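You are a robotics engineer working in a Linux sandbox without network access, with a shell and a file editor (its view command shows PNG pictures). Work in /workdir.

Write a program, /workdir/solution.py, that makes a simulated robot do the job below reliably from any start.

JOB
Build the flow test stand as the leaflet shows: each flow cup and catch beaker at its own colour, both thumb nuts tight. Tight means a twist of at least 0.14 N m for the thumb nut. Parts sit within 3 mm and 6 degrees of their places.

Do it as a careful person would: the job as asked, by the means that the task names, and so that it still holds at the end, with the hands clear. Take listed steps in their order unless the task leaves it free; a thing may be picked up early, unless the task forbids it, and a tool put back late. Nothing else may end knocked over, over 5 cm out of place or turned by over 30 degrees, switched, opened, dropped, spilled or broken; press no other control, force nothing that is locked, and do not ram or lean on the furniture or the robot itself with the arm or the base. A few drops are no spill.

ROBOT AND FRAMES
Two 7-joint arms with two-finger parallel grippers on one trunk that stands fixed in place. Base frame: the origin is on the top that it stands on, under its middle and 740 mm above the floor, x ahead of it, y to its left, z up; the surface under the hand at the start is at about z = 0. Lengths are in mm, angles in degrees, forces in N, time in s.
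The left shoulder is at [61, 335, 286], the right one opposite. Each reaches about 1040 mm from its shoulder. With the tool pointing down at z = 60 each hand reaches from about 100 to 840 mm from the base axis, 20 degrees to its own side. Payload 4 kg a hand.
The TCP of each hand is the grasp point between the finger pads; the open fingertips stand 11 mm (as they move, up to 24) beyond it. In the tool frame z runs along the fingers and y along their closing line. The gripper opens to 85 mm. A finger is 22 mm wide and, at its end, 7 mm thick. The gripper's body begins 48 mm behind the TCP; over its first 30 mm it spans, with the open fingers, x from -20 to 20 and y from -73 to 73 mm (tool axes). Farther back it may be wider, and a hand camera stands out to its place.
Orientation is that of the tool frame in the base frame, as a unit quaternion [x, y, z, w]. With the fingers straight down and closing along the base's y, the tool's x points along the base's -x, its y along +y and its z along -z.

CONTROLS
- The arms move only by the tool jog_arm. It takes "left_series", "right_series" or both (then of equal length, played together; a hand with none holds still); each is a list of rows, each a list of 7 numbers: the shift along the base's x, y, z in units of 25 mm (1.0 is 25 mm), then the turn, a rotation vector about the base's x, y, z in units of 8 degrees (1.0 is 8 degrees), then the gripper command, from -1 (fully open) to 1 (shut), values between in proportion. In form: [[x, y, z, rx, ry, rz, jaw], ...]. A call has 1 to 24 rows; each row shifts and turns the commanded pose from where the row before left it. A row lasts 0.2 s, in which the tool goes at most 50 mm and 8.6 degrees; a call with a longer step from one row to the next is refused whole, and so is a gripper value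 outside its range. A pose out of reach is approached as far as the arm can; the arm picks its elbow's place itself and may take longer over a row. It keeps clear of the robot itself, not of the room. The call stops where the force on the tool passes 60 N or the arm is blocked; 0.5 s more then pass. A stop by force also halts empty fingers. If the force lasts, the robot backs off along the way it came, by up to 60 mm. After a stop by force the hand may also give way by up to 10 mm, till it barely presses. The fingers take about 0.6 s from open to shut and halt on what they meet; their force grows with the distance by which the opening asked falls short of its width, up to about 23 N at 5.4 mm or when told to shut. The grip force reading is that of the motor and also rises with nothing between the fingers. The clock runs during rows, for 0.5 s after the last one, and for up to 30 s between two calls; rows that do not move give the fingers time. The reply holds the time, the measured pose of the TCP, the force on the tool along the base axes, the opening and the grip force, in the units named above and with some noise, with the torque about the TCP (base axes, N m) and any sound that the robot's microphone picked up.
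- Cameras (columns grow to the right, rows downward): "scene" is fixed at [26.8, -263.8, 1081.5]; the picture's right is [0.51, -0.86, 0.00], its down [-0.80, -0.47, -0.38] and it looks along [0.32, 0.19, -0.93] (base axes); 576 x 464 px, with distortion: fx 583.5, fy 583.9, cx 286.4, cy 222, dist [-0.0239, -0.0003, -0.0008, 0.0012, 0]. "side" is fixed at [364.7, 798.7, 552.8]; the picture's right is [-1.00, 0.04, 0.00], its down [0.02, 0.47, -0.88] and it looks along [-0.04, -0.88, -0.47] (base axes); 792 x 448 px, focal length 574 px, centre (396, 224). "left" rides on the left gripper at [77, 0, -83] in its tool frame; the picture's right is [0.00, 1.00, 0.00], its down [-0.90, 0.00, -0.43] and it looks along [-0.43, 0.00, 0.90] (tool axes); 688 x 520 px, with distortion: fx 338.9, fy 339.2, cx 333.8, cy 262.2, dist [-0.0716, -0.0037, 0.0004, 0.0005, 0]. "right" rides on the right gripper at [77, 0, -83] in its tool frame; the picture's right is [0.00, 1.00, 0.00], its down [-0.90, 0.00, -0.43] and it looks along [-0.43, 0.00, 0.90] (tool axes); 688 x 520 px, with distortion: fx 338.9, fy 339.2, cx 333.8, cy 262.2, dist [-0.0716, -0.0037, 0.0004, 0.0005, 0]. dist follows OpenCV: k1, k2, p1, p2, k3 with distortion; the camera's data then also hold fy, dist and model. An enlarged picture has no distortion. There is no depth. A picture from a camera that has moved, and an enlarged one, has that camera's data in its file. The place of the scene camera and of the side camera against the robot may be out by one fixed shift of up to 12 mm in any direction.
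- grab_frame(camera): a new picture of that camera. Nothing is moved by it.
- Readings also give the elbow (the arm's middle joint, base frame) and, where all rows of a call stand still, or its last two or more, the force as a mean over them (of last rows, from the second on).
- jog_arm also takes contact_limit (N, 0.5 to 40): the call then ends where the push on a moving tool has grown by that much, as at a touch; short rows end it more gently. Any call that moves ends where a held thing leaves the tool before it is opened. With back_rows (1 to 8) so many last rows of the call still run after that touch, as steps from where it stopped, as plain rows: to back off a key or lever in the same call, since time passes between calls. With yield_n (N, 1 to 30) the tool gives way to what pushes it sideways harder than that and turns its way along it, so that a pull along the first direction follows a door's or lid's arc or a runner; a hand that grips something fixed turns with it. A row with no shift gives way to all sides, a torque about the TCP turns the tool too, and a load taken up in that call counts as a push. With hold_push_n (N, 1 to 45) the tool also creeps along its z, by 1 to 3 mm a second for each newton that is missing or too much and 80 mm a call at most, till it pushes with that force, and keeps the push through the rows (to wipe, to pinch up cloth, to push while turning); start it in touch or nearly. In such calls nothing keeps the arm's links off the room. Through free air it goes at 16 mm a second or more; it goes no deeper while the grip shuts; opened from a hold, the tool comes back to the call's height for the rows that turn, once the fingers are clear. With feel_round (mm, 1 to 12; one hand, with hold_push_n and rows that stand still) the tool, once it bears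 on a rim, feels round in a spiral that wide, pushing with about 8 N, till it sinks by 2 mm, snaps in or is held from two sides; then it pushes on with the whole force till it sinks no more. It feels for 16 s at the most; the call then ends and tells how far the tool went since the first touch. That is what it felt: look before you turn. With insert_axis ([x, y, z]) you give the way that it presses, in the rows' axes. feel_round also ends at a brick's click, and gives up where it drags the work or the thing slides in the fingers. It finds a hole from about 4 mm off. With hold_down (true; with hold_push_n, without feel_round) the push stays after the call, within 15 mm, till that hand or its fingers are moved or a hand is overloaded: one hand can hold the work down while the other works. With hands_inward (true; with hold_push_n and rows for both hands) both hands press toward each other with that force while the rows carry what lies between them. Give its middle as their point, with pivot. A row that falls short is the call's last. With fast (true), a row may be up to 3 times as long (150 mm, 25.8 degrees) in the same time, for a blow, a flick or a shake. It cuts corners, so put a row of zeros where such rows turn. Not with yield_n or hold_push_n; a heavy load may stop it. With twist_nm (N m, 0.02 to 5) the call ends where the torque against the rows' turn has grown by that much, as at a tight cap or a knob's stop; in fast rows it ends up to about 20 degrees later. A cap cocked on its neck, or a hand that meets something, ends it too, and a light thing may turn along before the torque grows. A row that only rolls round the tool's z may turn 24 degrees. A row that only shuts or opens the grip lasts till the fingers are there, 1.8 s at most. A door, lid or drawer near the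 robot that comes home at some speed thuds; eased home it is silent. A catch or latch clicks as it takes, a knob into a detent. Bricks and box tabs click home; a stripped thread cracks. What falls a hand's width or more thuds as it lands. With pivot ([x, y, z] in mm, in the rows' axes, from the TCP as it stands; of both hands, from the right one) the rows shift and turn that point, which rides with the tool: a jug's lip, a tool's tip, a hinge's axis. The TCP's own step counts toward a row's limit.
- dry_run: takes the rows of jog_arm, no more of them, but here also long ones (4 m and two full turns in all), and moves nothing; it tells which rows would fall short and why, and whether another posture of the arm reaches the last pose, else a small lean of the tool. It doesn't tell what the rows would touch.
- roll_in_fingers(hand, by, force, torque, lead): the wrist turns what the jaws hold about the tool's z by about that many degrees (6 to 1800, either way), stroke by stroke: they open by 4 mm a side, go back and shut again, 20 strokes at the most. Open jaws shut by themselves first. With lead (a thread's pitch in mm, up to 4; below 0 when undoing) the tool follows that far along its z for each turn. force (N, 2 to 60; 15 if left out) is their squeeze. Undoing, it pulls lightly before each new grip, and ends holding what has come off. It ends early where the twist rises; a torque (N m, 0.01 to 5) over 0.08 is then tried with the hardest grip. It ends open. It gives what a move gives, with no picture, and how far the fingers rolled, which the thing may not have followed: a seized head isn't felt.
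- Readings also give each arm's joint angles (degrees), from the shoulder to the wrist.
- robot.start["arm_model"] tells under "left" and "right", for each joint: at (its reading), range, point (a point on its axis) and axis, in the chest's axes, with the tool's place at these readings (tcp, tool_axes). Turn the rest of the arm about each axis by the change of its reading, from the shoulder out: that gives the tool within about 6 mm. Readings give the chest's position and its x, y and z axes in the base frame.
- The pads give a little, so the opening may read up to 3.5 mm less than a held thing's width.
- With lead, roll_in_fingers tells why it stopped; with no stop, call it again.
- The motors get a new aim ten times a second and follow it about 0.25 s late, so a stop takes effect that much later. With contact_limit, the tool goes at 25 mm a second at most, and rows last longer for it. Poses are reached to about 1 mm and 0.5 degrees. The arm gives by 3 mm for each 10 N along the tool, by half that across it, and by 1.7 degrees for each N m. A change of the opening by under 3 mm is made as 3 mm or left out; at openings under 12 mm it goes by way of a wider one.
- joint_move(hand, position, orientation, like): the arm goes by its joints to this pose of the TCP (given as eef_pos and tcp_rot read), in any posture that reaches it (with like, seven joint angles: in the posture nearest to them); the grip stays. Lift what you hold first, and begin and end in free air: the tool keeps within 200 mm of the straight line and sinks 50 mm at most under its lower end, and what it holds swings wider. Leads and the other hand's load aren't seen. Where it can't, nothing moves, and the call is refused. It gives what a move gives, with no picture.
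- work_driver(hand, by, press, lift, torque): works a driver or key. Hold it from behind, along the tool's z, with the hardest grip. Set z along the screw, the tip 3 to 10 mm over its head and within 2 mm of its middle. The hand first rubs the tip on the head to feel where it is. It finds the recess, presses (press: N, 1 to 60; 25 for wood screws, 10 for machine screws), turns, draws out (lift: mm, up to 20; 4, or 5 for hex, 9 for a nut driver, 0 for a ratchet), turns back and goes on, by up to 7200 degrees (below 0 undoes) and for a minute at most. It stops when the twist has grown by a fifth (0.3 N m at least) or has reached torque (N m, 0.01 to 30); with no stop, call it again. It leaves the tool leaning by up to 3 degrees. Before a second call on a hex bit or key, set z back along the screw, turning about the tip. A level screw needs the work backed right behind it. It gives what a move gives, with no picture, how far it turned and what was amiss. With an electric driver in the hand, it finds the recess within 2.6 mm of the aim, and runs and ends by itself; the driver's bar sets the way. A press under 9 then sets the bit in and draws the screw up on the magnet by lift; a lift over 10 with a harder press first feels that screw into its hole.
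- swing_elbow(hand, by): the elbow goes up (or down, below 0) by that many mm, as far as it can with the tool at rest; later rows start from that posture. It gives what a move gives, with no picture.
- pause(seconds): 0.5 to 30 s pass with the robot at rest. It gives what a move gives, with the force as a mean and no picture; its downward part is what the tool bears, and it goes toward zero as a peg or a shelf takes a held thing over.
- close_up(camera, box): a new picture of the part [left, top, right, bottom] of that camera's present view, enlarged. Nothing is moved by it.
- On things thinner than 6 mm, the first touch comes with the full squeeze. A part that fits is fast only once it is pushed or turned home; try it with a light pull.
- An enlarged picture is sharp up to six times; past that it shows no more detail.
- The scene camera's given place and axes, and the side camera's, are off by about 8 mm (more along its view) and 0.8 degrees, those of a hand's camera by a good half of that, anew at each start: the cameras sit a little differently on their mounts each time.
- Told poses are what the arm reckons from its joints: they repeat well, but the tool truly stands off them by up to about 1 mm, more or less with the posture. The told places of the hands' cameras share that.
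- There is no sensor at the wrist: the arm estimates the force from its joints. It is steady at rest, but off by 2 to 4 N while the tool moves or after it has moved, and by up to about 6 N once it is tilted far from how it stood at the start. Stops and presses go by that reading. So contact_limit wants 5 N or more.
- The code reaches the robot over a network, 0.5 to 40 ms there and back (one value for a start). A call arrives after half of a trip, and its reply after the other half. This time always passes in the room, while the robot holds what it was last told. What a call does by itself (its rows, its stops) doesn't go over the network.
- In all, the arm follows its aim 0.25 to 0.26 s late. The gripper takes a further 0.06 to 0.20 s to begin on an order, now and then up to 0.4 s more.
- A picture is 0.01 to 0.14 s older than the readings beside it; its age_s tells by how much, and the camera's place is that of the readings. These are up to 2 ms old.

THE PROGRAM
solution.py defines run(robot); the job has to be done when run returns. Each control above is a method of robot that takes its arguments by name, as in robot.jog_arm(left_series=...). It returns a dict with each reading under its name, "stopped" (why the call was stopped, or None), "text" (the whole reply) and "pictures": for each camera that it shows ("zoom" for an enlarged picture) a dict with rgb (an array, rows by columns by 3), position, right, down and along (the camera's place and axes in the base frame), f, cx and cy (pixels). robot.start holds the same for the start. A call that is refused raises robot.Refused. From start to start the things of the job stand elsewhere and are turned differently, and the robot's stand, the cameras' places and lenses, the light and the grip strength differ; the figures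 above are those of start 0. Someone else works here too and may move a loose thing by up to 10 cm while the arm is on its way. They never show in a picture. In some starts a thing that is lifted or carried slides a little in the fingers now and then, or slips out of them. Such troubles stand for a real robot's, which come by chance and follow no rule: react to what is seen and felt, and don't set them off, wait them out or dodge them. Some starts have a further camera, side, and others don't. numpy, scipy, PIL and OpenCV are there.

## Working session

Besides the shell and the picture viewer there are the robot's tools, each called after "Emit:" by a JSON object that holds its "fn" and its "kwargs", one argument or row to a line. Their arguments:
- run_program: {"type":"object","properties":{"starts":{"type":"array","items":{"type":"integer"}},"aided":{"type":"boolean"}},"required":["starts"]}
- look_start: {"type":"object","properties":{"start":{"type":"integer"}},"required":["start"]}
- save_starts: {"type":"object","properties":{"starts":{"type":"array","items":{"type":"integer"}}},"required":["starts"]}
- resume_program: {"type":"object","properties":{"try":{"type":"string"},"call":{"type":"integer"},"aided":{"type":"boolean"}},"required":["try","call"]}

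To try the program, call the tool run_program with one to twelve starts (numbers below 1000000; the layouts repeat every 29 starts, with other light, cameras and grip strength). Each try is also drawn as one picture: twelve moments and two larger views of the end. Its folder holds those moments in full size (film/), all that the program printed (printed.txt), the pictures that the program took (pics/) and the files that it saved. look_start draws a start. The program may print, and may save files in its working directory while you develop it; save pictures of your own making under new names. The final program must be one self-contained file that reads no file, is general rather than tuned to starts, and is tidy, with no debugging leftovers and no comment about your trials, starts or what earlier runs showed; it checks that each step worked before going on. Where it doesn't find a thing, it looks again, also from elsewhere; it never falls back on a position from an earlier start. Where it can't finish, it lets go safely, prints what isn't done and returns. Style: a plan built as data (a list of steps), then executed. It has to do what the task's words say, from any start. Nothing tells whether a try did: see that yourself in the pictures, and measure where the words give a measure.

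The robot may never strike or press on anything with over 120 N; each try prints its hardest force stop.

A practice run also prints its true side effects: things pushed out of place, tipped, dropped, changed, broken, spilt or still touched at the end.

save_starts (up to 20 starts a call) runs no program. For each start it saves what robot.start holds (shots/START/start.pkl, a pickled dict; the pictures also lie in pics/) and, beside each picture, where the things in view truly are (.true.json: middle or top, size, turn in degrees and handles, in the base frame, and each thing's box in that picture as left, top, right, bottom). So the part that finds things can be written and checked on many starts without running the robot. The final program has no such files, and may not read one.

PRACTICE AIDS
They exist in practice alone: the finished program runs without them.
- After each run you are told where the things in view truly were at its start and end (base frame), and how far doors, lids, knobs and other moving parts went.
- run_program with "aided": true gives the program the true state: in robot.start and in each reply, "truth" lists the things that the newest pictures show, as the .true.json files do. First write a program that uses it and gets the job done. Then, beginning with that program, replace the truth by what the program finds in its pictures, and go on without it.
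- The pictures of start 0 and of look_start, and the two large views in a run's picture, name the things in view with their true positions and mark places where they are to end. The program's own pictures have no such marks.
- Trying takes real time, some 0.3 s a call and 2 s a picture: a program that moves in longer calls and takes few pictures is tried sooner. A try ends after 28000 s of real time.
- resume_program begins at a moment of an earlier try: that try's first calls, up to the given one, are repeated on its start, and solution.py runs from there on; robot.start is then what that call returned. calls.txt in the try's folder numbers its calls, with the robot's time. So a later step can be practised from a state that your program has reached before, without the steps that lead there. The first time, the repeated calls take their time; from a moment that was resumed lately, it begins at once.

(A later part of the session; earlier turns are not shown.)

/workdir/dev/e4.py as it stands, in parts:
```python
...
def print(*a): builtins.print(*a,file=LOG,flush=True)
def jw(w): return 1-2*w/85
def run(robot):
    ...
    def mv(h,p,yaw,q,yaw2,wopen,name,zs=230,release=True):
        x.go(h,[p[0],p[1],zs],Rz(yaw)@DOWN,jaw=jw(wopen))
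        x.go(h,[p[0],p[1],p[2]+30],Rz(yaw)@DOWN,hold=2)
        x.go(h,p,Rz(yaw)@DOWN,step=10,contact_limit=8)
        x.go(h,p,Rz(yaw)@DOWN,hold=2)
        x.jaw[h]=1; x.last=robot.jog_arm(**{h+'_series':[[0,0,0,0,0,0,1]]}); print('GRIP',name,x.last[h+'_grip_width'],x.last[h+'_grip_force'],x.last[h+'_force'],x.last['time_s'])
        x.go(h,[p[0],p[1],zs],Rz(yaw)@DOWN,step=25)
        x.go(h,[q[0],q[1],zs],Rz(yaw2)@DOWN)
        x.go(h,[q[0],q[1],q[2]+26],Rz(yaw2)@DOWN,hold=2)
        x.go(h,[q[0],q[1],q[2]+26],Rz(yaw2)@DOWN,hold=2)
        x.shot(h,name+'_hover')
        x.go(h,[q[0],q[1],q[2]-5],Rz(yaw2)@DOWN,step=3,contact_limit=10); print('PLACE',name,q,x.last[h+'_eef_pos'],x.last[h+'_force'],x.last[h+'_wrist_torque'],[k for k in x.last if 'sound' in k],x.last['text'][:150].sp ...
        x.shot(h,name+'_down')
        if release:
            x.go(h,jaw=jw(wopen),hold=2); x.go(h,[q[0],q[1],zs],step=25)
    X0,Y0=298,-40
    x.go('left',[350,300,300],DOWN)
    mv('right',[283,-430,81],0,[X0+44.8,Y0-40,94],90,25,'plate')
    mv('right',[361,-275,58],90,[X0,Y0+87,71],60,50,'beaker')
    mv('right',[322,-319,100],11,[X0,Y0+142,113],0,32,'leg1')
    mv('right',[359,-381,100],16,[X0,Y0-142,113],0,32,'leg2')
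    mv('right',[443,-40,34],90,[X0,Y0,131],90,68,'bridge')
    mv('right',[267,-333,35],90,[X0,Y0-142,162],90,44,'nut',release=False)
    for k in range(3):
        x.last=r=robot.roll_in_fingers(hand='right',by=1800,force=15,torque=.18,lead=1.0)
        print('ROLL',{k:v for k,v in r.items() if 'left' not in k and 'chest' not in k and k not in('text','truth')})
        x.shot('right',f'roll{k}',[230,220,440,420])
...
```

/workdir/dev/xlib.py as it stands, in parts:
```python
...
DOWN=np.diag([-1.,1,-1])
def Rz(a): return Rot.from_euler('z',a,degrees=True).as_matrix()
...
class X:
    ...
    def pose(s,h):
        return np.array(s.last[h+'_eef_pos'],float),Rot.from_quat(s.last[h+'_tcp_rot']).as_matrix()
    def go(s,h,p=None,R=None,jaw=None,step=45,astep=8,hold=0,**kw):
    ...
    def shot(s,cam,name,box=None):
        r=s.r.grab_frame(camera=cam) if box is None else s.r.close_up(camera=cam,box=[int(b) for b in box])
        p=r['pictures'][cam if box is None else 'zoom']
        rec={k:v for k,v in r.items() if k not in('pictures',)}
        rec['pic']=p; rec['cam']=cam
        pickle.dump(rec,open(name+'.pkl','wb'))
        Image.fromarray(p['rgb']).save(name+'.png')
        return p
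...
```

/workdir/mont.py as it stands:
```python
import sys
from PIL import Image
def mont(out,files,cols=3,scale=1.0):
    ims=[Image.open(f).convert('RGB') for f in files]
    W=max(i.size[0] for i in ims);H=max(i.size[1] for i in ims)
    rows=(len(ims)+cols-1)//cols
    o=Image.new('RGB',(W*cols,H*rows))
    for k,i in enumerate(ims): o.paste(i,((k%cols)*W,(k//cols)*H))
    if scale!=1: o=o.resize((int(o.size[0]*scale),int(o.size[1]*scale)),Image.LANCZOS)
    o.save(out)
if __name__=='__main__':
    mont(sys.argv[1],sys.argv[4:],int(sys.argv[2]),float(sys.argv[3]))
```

View /workdir/m0.png

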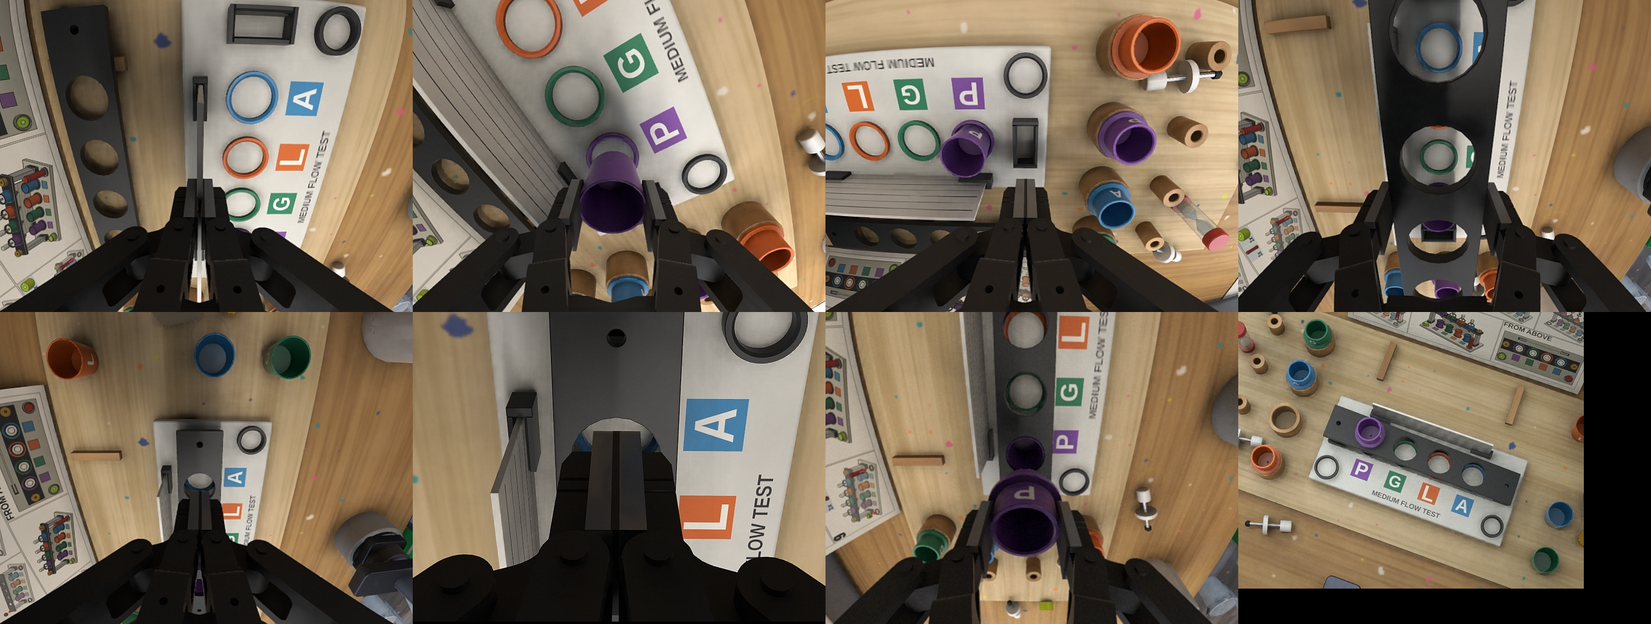

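```bash
cd /workdir
python3 - <<'E'
s=open('dev/e4.py').read()
s=s.replace("        x.go(h,[p[0],p[1],zs],Rz(yaw)@DOWN,jaw=jw(wopen))\n","        x.last=robot.swing_elbow(hand=h,by=300); print('SWING',x.last['stopped'],x.last[h+'_joint angles'],x.last['time_s'])\n        x.go(h,[p[0],p[1],zs],Rz(yaw)@DOWN,jaw=jw(wopen))\n")
s=s.replace("Y0-40,94]","Y0-40,95]").replace("Y0+87,71]","Y0+87,72]").replace(",113]",",114]").replace("Y0,131]","Y0,132]").replace("162],90","163],90").replace(",157]",",158]")
s=s.replace("x.last['text'][:150].split('\\n')[0]","[k for k in x.last if 'left' not in k and 'right' not in k]")
open('dev/e4.py','w').write(s)
E
cat dev/xlib.py dev/e4.py > solution.py
```

```text
(no output)
```

Emit:
{"fn": "run_program", "kwargs": {
  "starts": [18]
}}

```text
start 18: the program ran to its end; ended at 176 s after 114 calls; force stops 0; side effects: none; picture: runs/008_start18/film.png
truly, at the start (base frame, mm): stand leg middle [359.0, -381.0, 66.0], turned 106.0 degrees; stand leg middle [322.0, -319.0, 66.0], turned 101.0 degrees; cup bridge middle [443.0, -40.0, 23.0], turned -90.0 degrees; catch beaker middle [361.0, -275.0, 30.0], turned -90.0 degrees; flow cup middle [285.0, 195.0, 39.0], turned -90.0 degrees; cup plunger middle [230.0, 254.0, 24.0], turned 11.0 degrees; catch beaker middle [209.0, -275.0, 30.0], turned -90.0 degrees; flow cup middle [437.0, 195.0, 39.0], turned -90.0 degrees; cup plunger middle [115.0, 158.0, 15.0], turned -138.0 degrees; catch beaker middle [437.0, -275.0, 30.0], turned -90.0 degrees; flow cup middle [209.0, 195.0, 39.0], turned -90.0 degrees; cup plunger middle [325.0, 417.0, 15.0], turned -173.0 degrees; catch beaker middle [285.0, -275.0, 30.0], turned -90.0 degrees; flow cup middle [361.0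, 195.0, 39.0], turned -90.0 degrees; cup plunger middle [474.0, 312.0, 24.0], turned 148.0 degrees; ruled plate middle [323.0, -430.0, 44.0], turned 0.0 degrees
truly, at the end (base frame, mm): stand leg middle [298.0, -182.0, 80.0], turned 90.0 degrees; stand leg middle [298.0, 102.0, 80.0], turned 90.0 degrees; cup bridge middle [298.0, -40.0, 119.0], turned -90.0 degrees; catch beaker middle [298.0, 47.0, 44.0], turned -120.0 degrees; flow cup middle [297.0, 45.0, 121.0], turned -1.0 degrees; cup plunger middle [230.0, 254.0, 24.0], turned 11.0 degrees; catch beaker middle [209.0, -275.0, 30.0], turned -90.0 degrees; flow cup middle [437.0, 195.0, 39.0], turned -90.0 degrees; cup plunger middle [115.0, 158.0, 15.0], turned -138.0 degrees; catch beaker middle [437.0, -275.0, 30.0], turned -90.0 degrees; flow cup middle [209.0, 195.0, 39.0], turned -90.0 degrees; cup plunger middle [325.0, 417.0, 15.0], turned -173.0 degrees; catch beaker middle [285.0, -275.0, 30.0], turned -90.0 degrees; flow cup middle [361.0, 195.0, 39.0], turned -90.0 degrees; cup plunger middle [474.0, 312.0, 24.0], turned 148.0 degrees; ruled plate middle [343.0, -40.0, 58.0], turned 90.0 degrees
```

```bash
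cd /workdir; d=$(ls -d runs/* | tail -1); echo $d; grep -E "^(GRIP|PLACE|ROLL|STOP|SWING)" $d/log.txt | cut -c1-1000 | sed 's/the commanded pose now lies.*//'; cd $d; python3 ../../mont.py ../../m0.png 4 0.6 leg1_hover.png bridge_hover.png nut_hover.png nut_down.png roll0.png roll2.png cup_hover.png end.png
```

```text
runs/008_start18
SWING None [-14.0, 16.6, -47.8, 88.8, 12.4, 80.0, 145.3] 2.8
GRIP plate 2.7 37.9 [2.6, 0.4, 0.4] 11.8
STOPPED stopped in row 11 (right hand): the force on the tool changed by as much as was asked; 
PLACE plate [342.8, -80, 95] [342.8, -79.9, 94.8] [1.7, 0.7, 1.9] [-0.13, 0.18, -0.05] [] ['stopped', 'text', 'time_s', 'chest position', 'chest axes', 'pictures']
SWING None [-8.8, 50.5, -95.3, 103.3, 50.2, 85.9, 175.2] 26.9
GRIP beaker 37.5 43.4 [2.4, 0.6, 2.1] 34.9
STOPPED stopped in row 11 (right hand): the force on the tool changed by as much as was asked; 
PLACE beaker [298, 47, 72] [297.9, 46.7, 71.7] [2.9, 1.1, 0.5] [-0.14, 0.37, -0.14] [] ['stopped', 'text', 'time_s', 'chest position', 'chest axes', 'pictures']
SWING None [39.1, 25.5, -27.3, 91.7, 12.8, 66.2, 170.3] 51.7
GRIP leg1 15.9 42.8 [1.3, 0.6, 0.2] 60.5
STOPPED stopped in row 11 (right hand): the force on the tool changed by as much as was asked; 
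PLACE leg1 [298, 102, 114] [298.3, 102.1, 114.6] [3.4, 1.4, 0.7] [-0.08, 0.38, -0.31] [] ['stopped', 'text', 'time_s', 'chest position', 'chest axes', 'pictures']
SWING None [52.3, 29.6, -14.0, 82.6, 7.4, 68.9, 112.8] 75.7
GRIP leg2 15.9 42.8 [2.0, 1.5, 0.1] 85.0
STOPPED stopped in row 11 (right hand): the force on the tool changed by as much as was asked; 
PLACE leg2 [298, -182, 114] [298.0, -182.1, 113.3] [2.7, 0.4, 1.5] [-0.11, 0.46, -0.17] [] ['stopped', 'text', 'time_s', 'chest position', 'chest axes', 'pictures']
SWING None [-13.2, 4.2, -47.0, 119.3, 3.7, 57.6, 144.4] 99.4
GRIP bridge 54.0 42.9 [2.5, 1.8, 1.0] 108.7
PLACE bridge [298, -40, 132] [297.5, -40.4, 130.2] [2.6, 0.8, 6.2] [-0.28, 0.4, -0.25] [] ['stopped', 'text', 'time_s', 'chest position', 'chest axes', 'pictures']
SWING None [-0.6, 40.8, -85.1, 104.5, 42.5, 76.1, 174.4] 124.1
STOPPED stopped in row 7 (right hand): the arm was blocked (forearm on something outside); the commanded pose is now the measured one
STOPPED stopped in row 3 (right hand): the arm was blocked; the commanded pose is now the measured one
STOPPED stopped in row 3 (right hand): the arm was blocked (forearm on something outside); the commanded pose is now the measured one
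STOPPED stopped in row 2 (right hand): the arm was blocked (forearm on something outside); the commanded pose is now the measured one
GRIP nut 0.0 33.9 [2.1, 0.8, 0.6] 131.9
STOPPED stopped in row 3 (right hand): the arm was blocked (forearm on something outside); the commanded pose is now the measured one
STOPPED stopped in row 11 (right hand): the force on the tool changed by as much as was asked; 
PLACE nut [298, -182, 163] [297.4, -181.4, 160.7] [1.8, 1.0, 1.9] [-0.16, 0.21, -0.12] [] ['stopped', 'text', 'time_s', 'chest position', 'chest axes', 'hardest press of base, trunk or arm so far', 'stops so far', 'pictures']
ROLL {'stopped': 'the jaws are shut, and hold nothing', 'time_s': 142.6, 'right_eef_pos': [297.9, -182.3, 160.9], 'right_tcp_rot': [0.708, -0.707, -0.001, 0.001], 'right_force': [1.8, 1.3, 1.1], 'right_mean force': [1.79, 1.27, 1.25], 'right_wrist_torque': [-0.17, 0.16, -0.13], 'right_grip_width': 0.0, 'right_grip_force': 33.6, 'right_joint angles': [-16.8, 72.4, -115.5, 126.8, 60.5, 98.5, 153.9], 'right_elbow': [438.0, -458.9, 418.1], 'hardest press of base, trunk or arm so far': '68 N', 'stops so far': 5, 'fingers rolled': 0.0, 'strokes': 0, 'pictures': {}}
ROLL {'stopped': 'the jaws are shut, and hold nothing', 'time_s': 144.8, 'right_eef_pos': [297.9, -182.3, 160.9], 'right_tcp_rot': [0.708, -0.707, -0.001, 0.001], 'right_force': [1.8, 1.3, 1.3], 'right_mean force': [1.79, 1.27, 1.25], 'right_wrist_torque': [-0.16, 0.18, -0.11], 'right_grip_width': 0.0, 'right_grip_force': 33.4, 'right_joint angles': [-16.8, 72.4, -115.5, 126.7, 60.5, 98.5, 153.9], 'right_elbow': [438.0, -458.9, 418.1], 'hardest press of base, trunk or arm so far': '68 N', 'stops so far': 5, 'fingers rolled': 0.0, 'strokes': 0, 'pictures': {}}
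ROLL {'stopped': 'the jaws are shut, and hold nothing', 'time_s': 147.1, 'right_eef_pos': [297.9, -182.3, 160.9], 'right_tcp_rot': [0.708, -0.707, -0.001, 0.001], 'right_force': [1.8, 1.2, 1.5], 'right_mean force': [1.78, 1.26, 1.24], 'right_wrist_torque': [-0.18, 0.17, -0.15], 'right_grip_width': 0.0, 'right_grip_force': 33.6, 'right_joint angles': [-16.8, 72.4, -115.5, 126.8, 60.5, 98.5, 153.9], 'right_elbow': [438.0, -458.9, 418.1], 'hardest press of base, trunk or arm so far': '68 N', 'stops so far': 5, 'fingers rolled': 0.0, 'strokes': 0, 'pictures': {}}
SWING None [-52.8, 0.6, -57.9, 107.6, 0.5, 72.0, 174.8] 152.0
GRIP cup 38.1 42.9 [0.4, 0.9, 0.4] 159.4
STOPPED stopped in row 8 (left hand): the force on the tool changed by as much as was asked; 
PLACE cup [298, 47, 158] [298.2, 46.9, 168.7] [0.4, 0.5, 0.5] [-0.14, -0.07, -0.17] [] ['stopped', 'text', 'time_s', 'chest position', 'chest axes', 'hardest press of base, trunk or arm so far', 'stops so far', 'pictures']
```

View /workdir/m0.png

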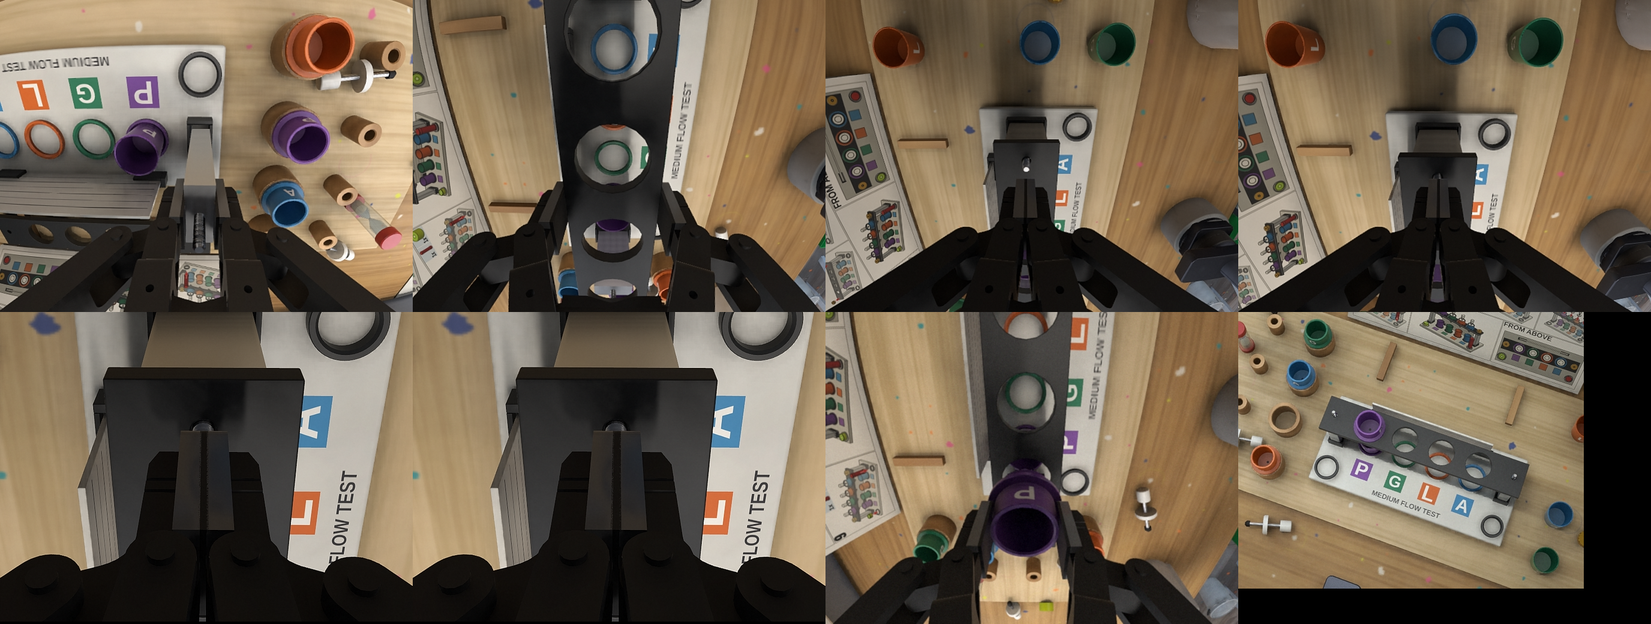

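```bash
cd /workdir
awk '$2>116 && $2<126' runs/008_start18/calls.txt
cat > dev/e5.py <<'E'
import builtins
LOG=open('log.txt','w')
def print(*a): builtins.print(*a,file=LOG,flush=True)
def jw(w): return 1-2*w/85
def run(robot):
    x=X(robot); h='right'; X0,Y0=298,-40
    x.last=robot.joint_move(hand=h,position=[300,-250,260],orientation=list(Rot.from_matrix(Rz(-90)@DOWN).as_quat()),like=[10,0,0,120,0,60,70])
    R=Rz(-90)@DOWN
    x.go(h,[267,-333,100],R,jaw=jw(44)); x.go(h,[267,-333,60],R,hold=3); x.shot(h,'pre')
    x.go(h,[267,-333,35],R,step=10,contact_limit=8)
    x.jaw[h]=1; x.last=robot.jog_arm(**{h+'_series':[[0,0,0,0,0,0,1]]}); print('GRIP',x.last[h+'_grip_width'])
    x.go(h,[267,-333,200],R); x.go(h,[X0,Y0-142,200],R);x.go(h,[X0,Y0-142,175],R,hold=3); x.go(h,[X0,Y0-142,175],R,hold=3); x.shot(h,'hover',[230,220,440,420])
    x.go(h,[X0,Y0-142,150],R,step=2,contact_limit=6); x.shot(h,'down',[230,220,440,420])
    for k in range(4):
        x.last=r=robot.roll_in_fingers(hand='right',by=1800,force=15,torque=.18,lead=1.0)
        print('ROLL',{k:v for k,v in r.items() if 'left' not in k and 'chest' not in k and k not in('text','truth')})
        x.shot('right',f'roll{k}',[230,220,440,420])
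    x.jaw['right']=jw(44)
    p,R=x.pose('right'); x.go('right',p+[0,0,80]); x.go('right',[400,-300,300])
    x.shot('side','end')
E
cat dev/xlib.py dev/e5.py > solution.py
```

```text
73 118.3 s jog_arm
74 118.3 s grab_frame
75 120.3 s jog_arm
76 122.4 s jog_arm
77 124.1 s swing_elbow
```

Emit:
{"fn": "resume_program", "kwargs": {
  "try": "008_start18",
  "call": 76
}}

```text
start 18: the program ran to its end; ended at 157 s after 24 calls; force stops 0; side effects: none; picture: runs/009_start18/film.png
truly, at the start (base frame, mm): stand leg middle [359.0, -381.0, 66.0], turned 106.0 degrees; stand leg middle [322.0, -319.0, 66.0], turned 101.0 degrees; cup bridge middle [443.0, -40.0, 23.0], turned -90.0 degrees; catch beaker middle [361.0, -275.0, 30.0], turned -90.0 degrees; flow cup middle [285.0, 195.0, 39.0], turned -90.0 degrees; cup plunger middle [230.0, 254.0, 24.0], turned 11.0 degrees; catch beaker middle [209.0, -275.0, 30.0], turned -90.0 degrees; flow cup middle [437.0, 195.0, 39.0], turned -90.0 degrees; cup plunger middle [115.0, 158.0, 15.0], turned -138.0 degrees; catch beaker middle [437.0, -275.0, 30.0], turned -90.0 degrees; flow cup middle [209.0, 195.0, 39.0], turned -90.0 degrees; cup plunger middle [325.0, 417.0, 15.0], turned -173.0 degrees; catch beaker middle [285.0, -275.0, 30.0], turned -90.0 degrees; flow cup middle [361.0, 195.0, 39.0], turned -90.0 degrees; cup plunger middle [474.0, 312.0, 24.0], turned 148.0 degrees; ruled plate middle [323.0, -430.0, 44.0], turned 0.0 degrees
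truly, at the end (base frame, mm): stand leg middle [298.0, -182.0, 80.0], turned 90.0 degrees; stand leg middle [298.0, 102.0, 80.0], turned 90.0 degrees; cup bridge middle [297.0, -41.0, 119.0], turned -90.0 degrees; catch beaker middle [298.0, 47.0, 44.0], turned -120.0 degrees; flow cup middle [285.0, 195.0, 39.0], turned -90.0 degrees; cup plunger middle [230.0, 254.0, 24.0], turned 11.0 degrees; catch beaker middle [209.0, -275.0, 30.0], turned -90.0 degrees; flow cup middle [437.0, 195.0, 39.0], turned -90.0 degrees; cup plunger middle [115.0, 158.0, 15.0], turned -138.0 degrees; catch beaker middle [437.0, -275.0, 30.0], turned -90.0 degrees; flow cup middle [209.0, 195.0, 39.0], turned -90.0 degrees; cup plunger middle [325.0, 417.0, 15.0], turned -173.0 degrees; catch beaker middle [285.0, -275.0, 30.0], turned -90.0 degrees; flow cup middle [361.0, 195.0, 39.0], turned -90.0 degrees; cup plunger middle [474.0, 312.0, 24.0], turned 148.0 degrees; ruled plate middle [343.0, -40.0, 58.0], turned 90.0 degrees
```

```bash
cd /workdir; d=$(ls -d runs/* | tail -1); echo $d; cat $d/log.txt | cut -c1-900 | sed 's/the commanded pose now lies.*//'; cd $d; python3 ../../mont.py ../../m0.png 3 0.6 pre.png hover.png down.png roll0.png roll1.png roll3.png
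```

```text
runs/009_start18
right go [ 267. -333.  100.] err [0.  0.6 0.1] [-0.08 -0.08 -0.32] q [-14.9, 12.1, -16.2, 145.0, 8.8, 23.4, 80.6] t 130.0 F [2.0, 1.5, 1.0] w 44.3
STOPPED stopped in row 2 (right hand): the arm was blocked; the commanded pose is now the measured one
right go [ 267. -333.   60.] err [ 5.  -4.7 28.7] [-1.54 -1.05  0.49] q [-54.7, 44.3, -83.7, 144.9, 64.9, 52.3, 11.6] t 134.6 F [2.3, 1.3, 0.5] w 44.3
STOPPED stopped in row 3 (right hand): the arm was blocked (upper arm on something outside); the commanded pose is now the measured one
right go [ 267. -333.   35.] err [ 9.4 -8.5 50.2] [-2.51 -1.22  0.49] q [-53.6, 48.3, -85.7, 144.8, 67.5, 57.1, 7.8] t 136.0 F [1.5, 1.3, 0.0] w 44.3
GRIP 0.0
STOPPED stopped in row 2 (right hand): the arm was blocked (upper arm on something outside); the commanded pose is now the measured one
right go [ 267. -333.  200.] err [   7.3   -2.  -108.4] [-1.94 -0.81  1.62] q [-53.8, 47.7, -87.5, 144.2, 64.9, 57.4, 9.8] t 137.9 F [3.5, 0.8, 1.2] w 0.0
right go [ 298. -182.  200.] err [ 0.4 -0.1  0.1] [ 0.08  0.08 -0.  ] q [-32.2, 36.9, -94.9, 122.2, 40.3, 67.5, 8.1] t 139.6 F [0.8, 1.2, 0.9] w 0.0
right go [ 298. -182.  175.] err [ 0.3 -0.2 -0.1] [ 0.24 -0.24 -0.08] q [-29.5, 38.3, -91.0, 125.3, 44.0, 63.4, 4.9] t 140.9 F [2.0, 1.7, 0.5] w 0.0
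right go [ 298. -182.  175.] err [-0.5  0.  -0.1] [-0.    0.16 -0.16] q [-29.1, 38.5, -90.8, 125.0, 43.6, 63.8, 5.1] t 142.2 F [2.3, 1.5, 0.5] w 0.0
STOPPED stopped in row 10 (right hand): the force on the tool changed by as much as was asked; 
right go [ 298. -182.  150.] err [ 0.   0.2 10.8] [-0.    0.16 -0.  ] q [-27.4, 39.1, -88.0, 126.3, 45.6, 61.5, 3.8] t 145.0 F [2.1, 0.4, 0.3] w 0.0
ROLL {'stopped': 'the jaws are shut, and hold nothing', 'time_s': 147.2, 'right_eef_pos': [297.9, -181.9, 160.8], 'right_tcp_rot': [0.708, 0.706, -0.001, -0.001], 'right_force': [1.9, 0.3, 0.0], 'right_mean force': [1.96, 0.28, 0.02], 'right_wrist_torque': [0.04, 0.17, -0.09], 'right_grip_width': 0.0, 'right_grip_force': 33.9, 'right_joint angles': [-27.4, 39.1, -88.0, 126.3, 45.6, 61.5, 3.8], 'right_elbow': [286.0, -459.8, 615.9], 'hardest press of base, trunk or arm so far': '137 N', 'stops so far': 3, 'fingers rolled': 0.0, 'strokes': 0, 'pictures': {}}
ROLL {'stopped': 'the jaws are shut, and hold nothing', 'time_s': 149.5, 'right_eef_pos': [297.9, -181.9, 160.8], 'right_tcp_rot': [0.708, 0.706, -0.001, -0.001], 'right_force': [2.0, 0.3, 0.1], 'right_mean force': [1.95, 0.25, 0.01], 'right_wrist_torque': [0.03, 0.15, -0.08], 'right_grip_width': 0.0, 'right_grip_force': 34.0, 'right_joint angles': [-27.4, 39.1, -88.0, 126.3, 45.6, 61.5, 3.8], 'right_elbow': [286.0, -459.8, 615.9], 'hardest press of base, trunk or arm so far': '137 N', 'stops so far': 3, 'fingers rolled': 0.0, 'strokes': 0, 'pictures': {}}
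ROLL {'stopped': 'the jaws are shut, and hold nothing', 'time_s': 151.7, 'right_eef_pos': [297.9, -181.9, 160.8], 'right_tcp_rot': [0.708, 0.706, -0.001, -0.001], 'right_force': [1.9, 0.2, 0.1], 'right_mean force': [1.95, 0.26, 0.01], 'right_wrist_torque': [0.05, 0.18, -0.08], 'right_grip_width': 0.0, 'right_grip_force': 33.5, 'right_joint angles': [-27.4, 39.1, -88.0, 126.3, 45.6, 61.5, 3.8], 'right_elbow': [286.0, -459.8, 615.9], 'hardest press of base, trunk or arm so far': '137 N', 'stops so far': 3, 'fingers rolled': 0.0, 'strokes': 0, 'pictures': {}}
ROLL {'stopped': 'the jaws are shut, and hold nothing', 'time_s': 154.0, 'right_eef_pos': [297.9, -181.9, 160.8], 'right_tcp_rot': [0.708, 0.706, -0.001, -0.001], 'right_force': [2.0, 0.4, 0.0], 'right_mean force': [1.98, 0.28, 0.01], 'right_wrist_torque': [0.04, 0.18, -0.09], 'right_grip_width': 0.0, 'right_grip_force': 33.4, 'right_joint angles': [-27.4, 39.1, -88.0, 126.3, 45.6, 61.5, 3.8], 'right_elbow': [286.0, -459.8, 615.9], 'hardest press of base, trunk or arm so far': '137 N', 'stops so far': 3, 'fingers rolled': 0.0, 'strokes': 0, 'pictures': {}}
right go [ 297.9 -181.9  240.8] err [-0.4  0.3  0.4] [-0.08 -0.24  0.16] q [-36.0, 35.1, -101.2, 117.3, 36.1, 74.1, 10.9] t 155.3 F [2.0, 0.0, -0.2] w 44.3
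right go [ 400. -300.  300.] err [-0.5 -0.9 -0.5] [ 0.16  0.16 -0.16] q [-51.4, 44.7, -104.9, 100.5, 42.7, 92.8, 33.4] t 156.7 F [2.9, -0.3, -0.5] w 44.3
```

View /workdir/m0.png

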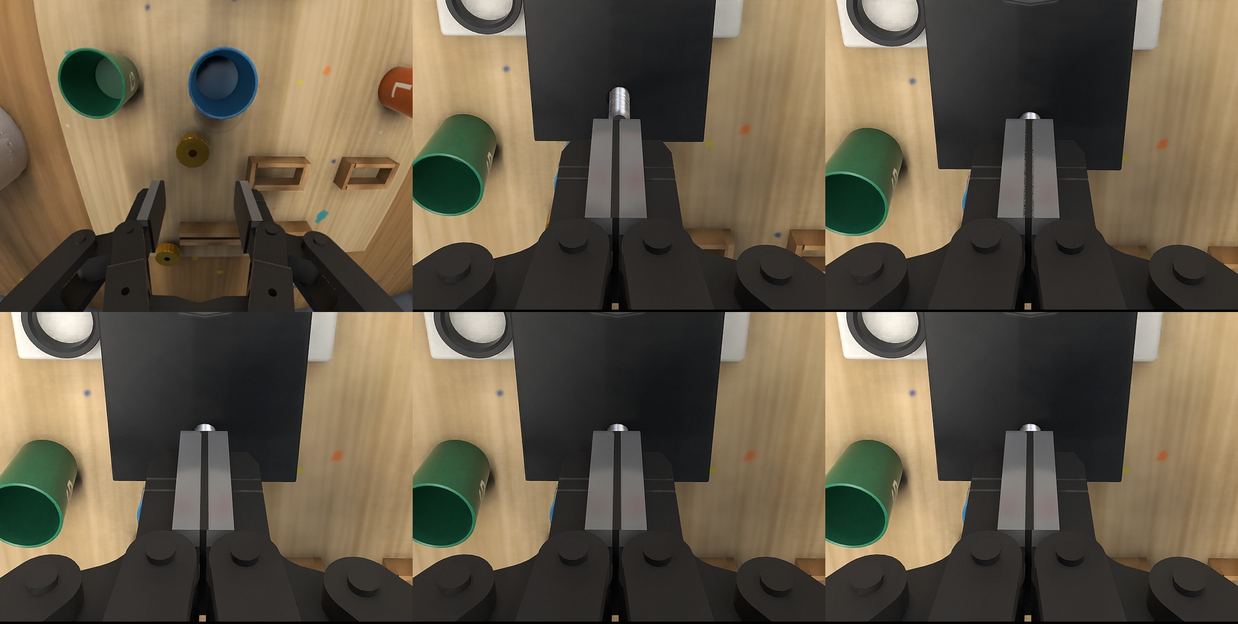

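```bash
cd /workdir
python3 - <<'E'
s=open('dev/e5.py').read()
a=s.index("    x=X(robot)"); b=s.index("    R=Rz(-90)")
s=s[:a]+"""    x=X(robot); h='left'; X0,Y0=298,-40
    x.last=robot.joint_move(hand='right',position=[560,-350,330],orientation=list(Rot.from_matrix(Rz(-90)@DOWN).as_quat()),like=[0,30,0,70,0,80,70])
    x.go(h,[300,0,280],Rz(-90)@DOWN); x.go(h,[267,-333,250],Rz(-90)@DOWN)
"""+s[b:]
s=s.replace("hand='right',by","hand=h,by").replace("x.shot('right'","x.shot(h").replace("x.jaw['right']","x.jaw[h]").replace("if 'left' not in k","if 'right' not in k")
s=s.replace("p,R=x.pose('right'); x.go('right',p+[0,0,80]); x.go('right',[400,-300,300])","p,R=x.pose(h); x.go(h,p+[0,0,80]); x.shot(h,'after',[230,120,440,320])")
open('dev/e5.py','w').write(s)
E
cat dev/xlib.py dev/e5.py > solution.py
```

```text
(no output)
```

Emit:
{"fn": "resume_program", "kwargs": {
  "try": "008_start18",
  "call": 76
}}

```text
start 18: the program ran to its end; ended at 377 s after 26 calls; force stops 0; side effects: none; picture: runs/010_start18/film.png
truly, at the start (base frame, mm): stand leg middle [359.0, -381.0, 66.0], turned 106.0 degrees; stand leg middle [322.0, -319.0, 66.0], turned 101.0 degrees; cup bridge middle [443.0, -40.0, 23.0], turned -90.0 degrees; catch beaker middle [361.0, -275.0, 30.0], turned -90.0 degrees; flow cup middle [285.0, 195.0, 39.0], turned -90.0 degrees; cup plunger middle [230.0, 254.0, 24.0], turned 11.0 degrees; catch beaker middle [209.0, -275.0, 30.0], turned -90.0 degrees; flow cup middle [437.0, 195.0, 39.0], turned -90.0 degrees; cup plunger middle [115.0, 158.0, 15.0], turned -138.0 degrees; catch beaker middle [437.0, -275.0, 30.0], turned -90.0 degrees; flow cup middle [209.0, 195.0, 39.0], turned -90.0 degrees; cup plunger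 middle [325.0, 417.0, 15.0], turned -173.0 degrees; catch beaker middle [285.0, -275.0, 30.0], turned -90.0 degrees; flow cup middle [361.0, 195.0, 39.0], turned -90.0 degrees; cup plunger middle [474.0, 312.0, 24.0], turned 148.0 degrees; ruled plate middle [323.0, -430.0, 44.0], turned 0.0 degrees
truly, at the end (base frame, mm): stand leg middle [298.0, -182.0, 80.0], turned 89.0 degrees; stand leg middle [298.0, 102.0, 80.0], turned 90.0 degrees; cup bridge middle [298.0, -41.0, 119.0], turned -90.0 degrees; catch beaker middle [298.0, 47.0, 44.0], turned -120.0 degrees; flow cup middle [285.0, 195.0, 39.0], turned -90.0 degrees; cup plunger middle [230.0, 254.0, 24.0], turned 11.0 degrees; catch beaker middle [209.0, -275.0, 30.0], turned -90.0 degrees; flow cup middle [437.0, 195.0, 39.0], turned -90.0 degrees; cup plunger middle [115.0, 158.0, 15.0], turned -138.0 degrees; catch beaker middle [437.0, -275.0, 30.0], turned -90.0 degrees; flow cup middle [209.0, 195.0, 39.0], turned -90.0 degrees; cup plunger middle [325.0, 417.0, 15.0], turned -173.0 degrees; catch beaker middle [285.0, -275.0, 30.0], turned -90.0 degrees; flow cup middle [361.0, 195.0, 39.0], turned -90.0 degrees; cup plunger middle [474.0, 312.0, 24.0], turned 148.0 degrees; ruled plate middle [343.0, -40.0, 58.0], turned 90.0 degrees
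```

```bash
cd /workdir; d=$(ls -d runs/* | tail -1); echo $d; cat $d/log.txt | cut -c1-900 | sed 's/the commanded pose now lies.*//'; cd $d; python3 ../../mont.py ../../m0.png 3 0.6 hover.png down.png roll0.png roll1.png roll3.png after.png
```

```text
runs/010_start18
left go [300.   0. 280.] err [-0.6 -0.2  0.1] [ 0.08  0.24 -0.  ] q [6.7, 48.1, -95.1, 92.1, 47.7, 92.4, 168.4] t 130.6 F [-0.1, 1.4, 1.1] w 85.3
left go [ 267. -333.  250.] err [ 6.4 61.1  4.4] [-0.41 -0.08 -0.  ] q [55.5, 72.0, -109.2, 37.3, 94.1, 115.4, 175.1] t 133.4 F [-0.4, 0.4, 0.4] w 85.3
left go [ 267. -333.  100.] err [ 2.6 22.3 55. ] [-0.08 -0.24  0.65] q [57.3, 78.2, -98.9, 36.3, 90.3, 104.7, 175.0] t 135.0 F [0.3, 0.4, 0.2] w 44.3
left go [ 267. -333.   60.] err [ 1.5  7.9 27.7] [ 0.24 -0.08 -0.  ] q [58.2, 83.1, -95.5, 35.5, 90.5, 99.1, 175.9] t 136.2 F [-0.2, 0.9, 0.0] w 44.3
left go [ 267. -333.   35.] err [ 0.3  0.3 -0.5] [-0.08 -0.24  0.08] q [58.1, 86.9, -92.8, 36.5, 90.6, 94.1, 175.2] t 139.1 F [0.4, 0.9, 0.2] w 44.3
GRIP 24.8
left go [ 267. -333.  200.] err [   1.6    1.9 -135.3] [-0.32  0.16  0.65] q [58.1, 84.3, -92.5, 35.5, 88.4, 95.8, 175.6] t 141.1 F [-0.1, 0.4, 0.1] w 24.8
left go [ 298. -182.  200.] err [ 0.6 -0.5  0.4] [-0.16 -0.    0.16] q [35.8, 71.2, -98.0, 67.9, 75.2, 103.9, 162.9] t 142.8 F [0.0, 0.1, 0.2] w 24.8
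left go [ 298. -182.  175.] err [-0.2  0.   0.2] [0.32 0.16 0.16] q [35.4, 72.9, -96.4, 69.9, 75.7, 101.8, 162.1] t 144.1 F [0.8, 0.3, 0.1] w 24.8
left go [ 298. -182.  175.] err [-0.2  0.1  0. ] [-0.16 -0.   -0.32] q [35.1, 72.9, -96.6, 70.6, 75.9, 101.4, 162.2] t 145.4 F [0.7, -0.6, -0.8] w 24.8
STOPPED stopped in row 13 (left hand): the force on the tool changed by as much as was asked; 
left go [ 298. -182.  150.] err [-0.3 -0.2  4.8] [-0.08 -0.08  0.16] q [34.8, 74.7, -95.9, 72.2, 77.2, 100.0, 160.9] t 148.9 F [-0.2, -0.3, 1.9] w 24.8
ROLL {'stopped': None, 'time_s': 208.4, 'left_eef_pos': [297.8, -182.1, 148.5], 'left_tcp_rot': [0.643, 0.766, -0.001, 0.001], 'left_force': [0.3, 1.0, 1.8], 'left_mean force': [-0.02, 0.79, 1.46], 'left_wrist_torque': [-0.07, 0.0, -0.16], 'left_grip_width': 37.5, 'left_grip_force': 0.0, 'left_joint angles': [38.4, 55.5, -59.1, 73.0, 46.8, 76.0, 164.0], 'left_elbow': [335.0, 123.0, 529.1], 'fingers rolled': 710.0, 'strokes': 5, 'pictures': {}}
ROLL {'stopped': None, 'time_s': 268.7, 'left_eef_pos': [298.4, -181.5, 146.9], 'left_tcp_rot': [0.645, 0.764, -0.003, 0.001], 'left_force': [0.9, 0.2, 0.8], 'left_mean force': [0.58, 0.05, 0.8], 'left_wrist_torque': [0.05, -0.11, -0.08], 'left_grip_width': 37.5, 'left_grip_force': 0.0, 'left_joint angles': [39.6, 53.4, -54.1, 73.3, 42.5, 73.3, 166.7], 'left_elbow': [323.0, 122.0, 541.1], 'fingers rolled': 720.0, 'strokes': 5, 'pictures': {}}
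ROLL {'stopped': None, 'time_s': 334.7, 'left_eef_pos': [297.9, -181.2, 146.9], 'left_tcp_rot': [-0.181, 0.984, -0.002, -0.007], 'left_force': [-0.4, 1.4, 0.2], 'left_mean force': [-0.18, 0.85, 0.48], 'left_wrist_torque': [-0.16, -0.2, -0.01], 'left_grip_width': 37.5, 'left_grip_force': 0.0, 'left_joint angles': [47.6, 46.8, -33.4, 73.6, 25.0, 66.8, 77.0], 'left_elbow': [270.1, 109.9, 575.9], 'fingers rolled': 438.0, 'strokes': 7, 'pictures': {}}
ROLL {'stopped': 'the twist at the wrist rose to the torque asked for', 'time_s': 375.5, 'left_eef_pos': [298.4, -181.4, 147.2], 'left_tcp_rot': [-0.672, 0.74, -0.005, -0.006], 'left_force': [-0.4, 0.2, -0.2], 'left_mean force': [-0.42, 0.25, -0.08], 'left_wrist_torque': [0.01, -0.31, 0.0], 'left_grip_width': 38.1, 'left_grip_force': 0.0, 'left_joint angles': [55.2, 43.3, -17.7, 74.7, 12.9, 63.2, 21.5], 'left_elbow': [229.0, 97.1, 592.9], 'fingers rolled': 293.0, 'strokes': 5, 'pictures': {}}
left go [ 298.4 -181.4  227.2] err [-0.1  0.3  0.3] [-0.08  0.08 -0.  ] q [55.1, 39.0, -18.7, 67.1, 11.5, 74.8, 22.8] t 376.8 F [0.1, 0.2, -0.1] w 44.0
```

View /workdir/m0.png

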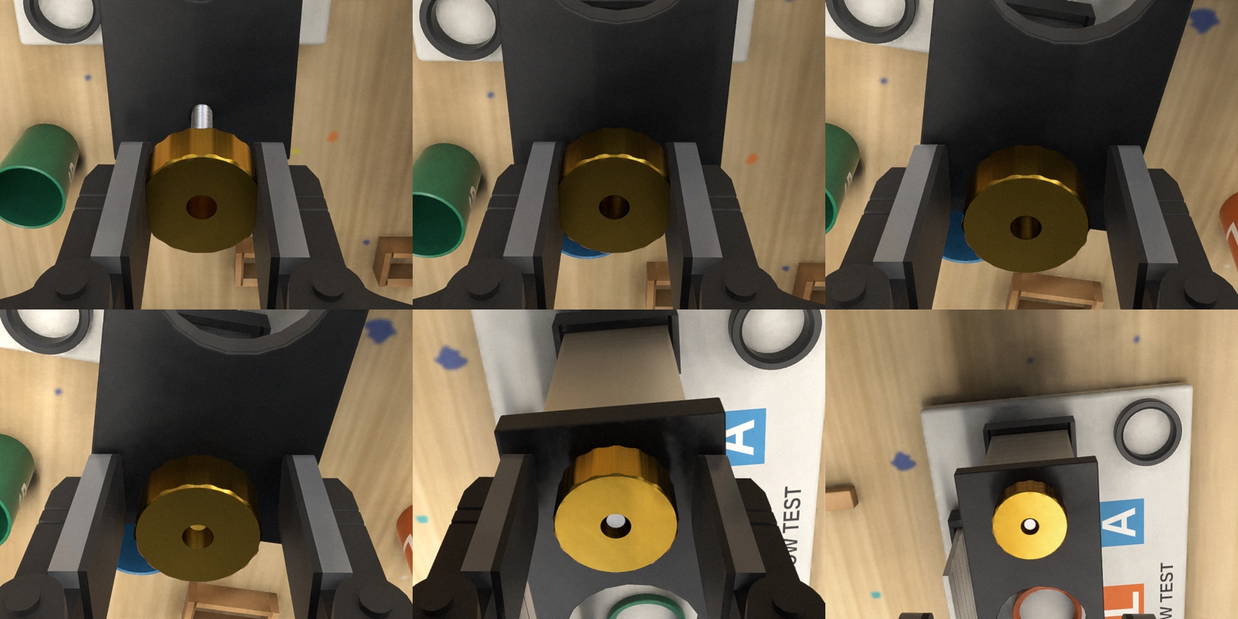

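```bash
cd /workdir
tail -6 runs/010_start18/calls.txt
cat > dev/e6.py <<'E'
import builtins
LOG=open('log.txt','w')
def print(*a): builtins.print(*a,file=LOG,flush=True)
def jw(w): return 1-2*w/85
def run(robot):
    x=X(robot); h='left'; x.jaw[h]=jw(38)
    p,R=x.pose(h); x.go(h,p+[0,0,4],hold=2)
    for tq in (.14,.18,.22,.26,.3,.36,.45,.6,.8,1.2):
        x.last=r=robot.roll_in_fingers(hand=h,by=120,force=15,torque=tq,lead=1.0)
        print('ROLL',tq,{k:v for k,v in r.items() if 'right' not in k and 'chest' not in k and k not in('text','truth','left_elbow','pictures','left_force','left_tcp_rot','left_grip_force','left_mean force','left_joint angles')})
    p,R=x.pose(h); x.go(h,p+[0,0,80])
E
cat dev/xlib.py dev/e6.py > solution.py
```

```text
97 334.8 s close_up
98 375.5 s roll_in_fingers
99 375.5 s close_up
100 376.8 s jog_arm
101 376.8 s close_up
102 377.1 s grab_frame
```

Emit:
{"fn": "resume_program", "kwargs": {
  "try": "010_start18",
  "call": 98
}}

```text
start 18: the program ran to its end; ended at 511 s after 12 calls; force stops 0; side effects: none; picture: runs/011_start18/film.png
truly, at the start (base frame, mm): stand leg middle [359.0, -381.0, 66.0], turned 106.0 degrees; stand leg middle [322.0, -319.0, 66.0], turned 101.0 degrees; cup bridge middle [443.0, -40.0, 23.0], turned -90.0 degrees; catch beaker middle [361.0, -275.0, 30.0], turned -90.0 degrees; flow cup middle [285.0, 195.0, 39.0], turned -90.0 degrees; cup plunger middle [230.0, 254.0, 24.0], turned 11.0 degrees; catch beaker middle [209.0, -275.0, 30.0], turned -90.0 degrees; flow cup middle [437.0, 195.0, 39.0], turned -90.0 degrees; cup plunger middle [115.0, 158.0, 15.0], turned -138.0 degrees; catch beaker middle [437.0, -275.0, 30.0], turned -90.0 degrees; flow cup middle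 [209.0, 195.0, 39.0], turned -90.0 degrees; cup plunger middle [325.0, 417.0, 15.0], turned -173.0 degrees; catch beaker middle [285.0, -275.0, 30.0], turned -90.0 degrees; flow cup middle [361.0, 195.0, 39.0], turned -90.0 degrees; cup plunger middle [474.0, 312.0, 24.0], turned 148.0 degrees; ruled plate middle [323.0, -430.0, 44.0], turned 0.0 degrees
truly, at the end (base frame, mm): stand leg middle [298.0, -182.0, 80.0], turned 89.0 degrees; stand leg middle [298.0, 102.0, 80.0], turned 90.0 degrees; cup bridge middle [299.0, -41.0, 119.0], turned -90.0 degrees; catch beaker middle [298.0, 47.0, 44.0], turned -120.0 degrees; flow cup middle [285.0, 195.0, 39.0], turned -90.0 degrees; cup plunger middle [231.0, 254.0, 24.0], turned 11.0 degrees; catch beaker middle [209.0, -275.0, 30.0], turned -90.0 degrees; flow cup middle [437.0, 195.0, 39.0], turned -90.0 degrees; cup plunger middle [115.0, 158.0, 15.0], turned -138.0 degrees; catch beaker middle [437.0, -275.0, 30.0], turned -90.0 degrees; flow cup middle [209.0, 195.0, 39.0], turned -90.0 degrees; cup plunger middle [325.0, 417.0, 15.0], turned -173.0 degrees; catch beaker middle [285.0, -275.0, 30.0], turned -90.0 degrees; flow cup middle [361.0, 195.0, 39.0], turned -90.0 degrees; cup plunger middle [474.0, 312.0, 24.0], turned 148.0 degrees; ruled plate middle [343.0, -40.0, 58.0], turned 90.0 degrees
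```

```bash
cd /workdir; d=$(ls -d runs/* | tail -1); echo $d; cat $d/log.txt | cut -c1-500 | sed 's/the commanded pose now lies.*//'
```

```text
runs/011_start18
left go [ 298.2 -181.3  151.3] err [-0.2  0.1  0.2] [0. 0. 0.] q [55.1, 43.0, -17.7, 74.4, 12.8, 63.8, 21.6] t 376.6 F [0.7, 0.3, -0.6] w 38.1
ROLL 0.14 {'stopped': 'the twist at the wrist rose to the torque asked for', 'time_s': 387.6, 'left_eef_pos': [297.9, -181.7, 151.3], 'left_wrist_torque': [-0.29, -0.13, -0.25], 'left_grip_width': 38.1, 'fingers rolled': 1.0, 'strokes': 2}
ROLL 0.18 {'stopped': 'the twist at the wrist rose to the torque asked for', 'time_s': 399.1, 'left_eef_pos': [297.8, -182.5, 151.2], 'left_wrist_torque': [-0.06, -0.18, -0.03], 'left_grip_width': 38.1, 'fingers rolled': 2.0, 'strokes': 2}
ROLL 0.22 {'stopped': 'the twist at the wrist rose to the torque asked for', 'time_s': 410.5, 'left_eef_pos': [297.8, -182.7, 151.1], 'left_wrist_torque': [-0.03, -0.05, -0.14], 'left_grip_width': 38.1, 'fingers rolled': 2.0, 'strokes': 2}
ROLL 0.26 {'stopped': 'the twist at the wrist rose to the torque asked for', 'time_s': 422.0, 'left_eef_pos': [297.7, -183.0, 151.0], 'left_wrist_torque': [-0.08, 0.0, -0.12], 'left_grip_width': 38.1, 'fingers rolled': 2.0, 'strokes': 2}
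ROLL 0.3 {'stopped': 'the twist at the wrist rose to the torque asked for', 'time_s': 433.5, 'left_eef_pos': [297.5, -183.4, 151.2], 'left_wrist_torque': [0.03, -0.14, -0.08], 'left_grip_width': 38.1, 'fingers rolled': 2.0, 'strokes': 2}
ROLL 0.36 {'stopped': 'the twist at the wrist rose to the torque asked for', 'time_s': 444.9, 'left_eef_pos': [297.4, -183.0, 151.1], 'left_wrist_torque': [0.03, -0.16, -0.12], 'left_grip_width': 38.1, 'fingers rolled': 2.0, 'strokes': 2}
ROLL 0.45 {'stopped': 'the twist at the wrist rose to the torque asked for', 'time_s': 456.3, 'left_eef_pos': [297.8, -182.6, 151.0], 'left_wrist_torque': [0.01, 0.05, -0.01], 'left_grip_width': 38.3, 'fingers rolled': 1.0, 'strokes': 2}
ROLL 0.6 {'stopped': None, 'time_s': 464.7, 'left_eef_pos': [298.0, -181.5, 150.9], 'left_wrist_torque': [-0.19, 0.0, -0.25], 'left_grip_width': 38.3, 'fingers rolled': 120.0, 'strokes': 2}
ROLL 0.8 {'stopped': None, 'time_s': 488.2, 'left_eef_pos': [297.7, -181.4, 151.0], 'left_wrist_torque': [-0.06, -0.19, -0.07], 'left_grip_width': 39.7, 'fingers rolled': 120.0, 'strokes': 2}
ROLL 1.2 {'stopped': None, 'time_s': 510.1, 'left_eef_pos': [298.1, -182.4, 150.8], 'left_wrist_torque': [-0.31, -0.07, -0.28], 'left_grip_width': 40.8, 'fingers rolled': 120.0, 'strokes': 2}
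left go [ 298.1 -182.4  230.8] err [-0.4 -0.1  0.5] [-0.1   0.05 -0.  ] q [41.4, 47.1, -52.5, 65.5, 35.7, 82.1, 147.3] t 511.1 F [0.1, 0.6, -0.2] w 37.5
```

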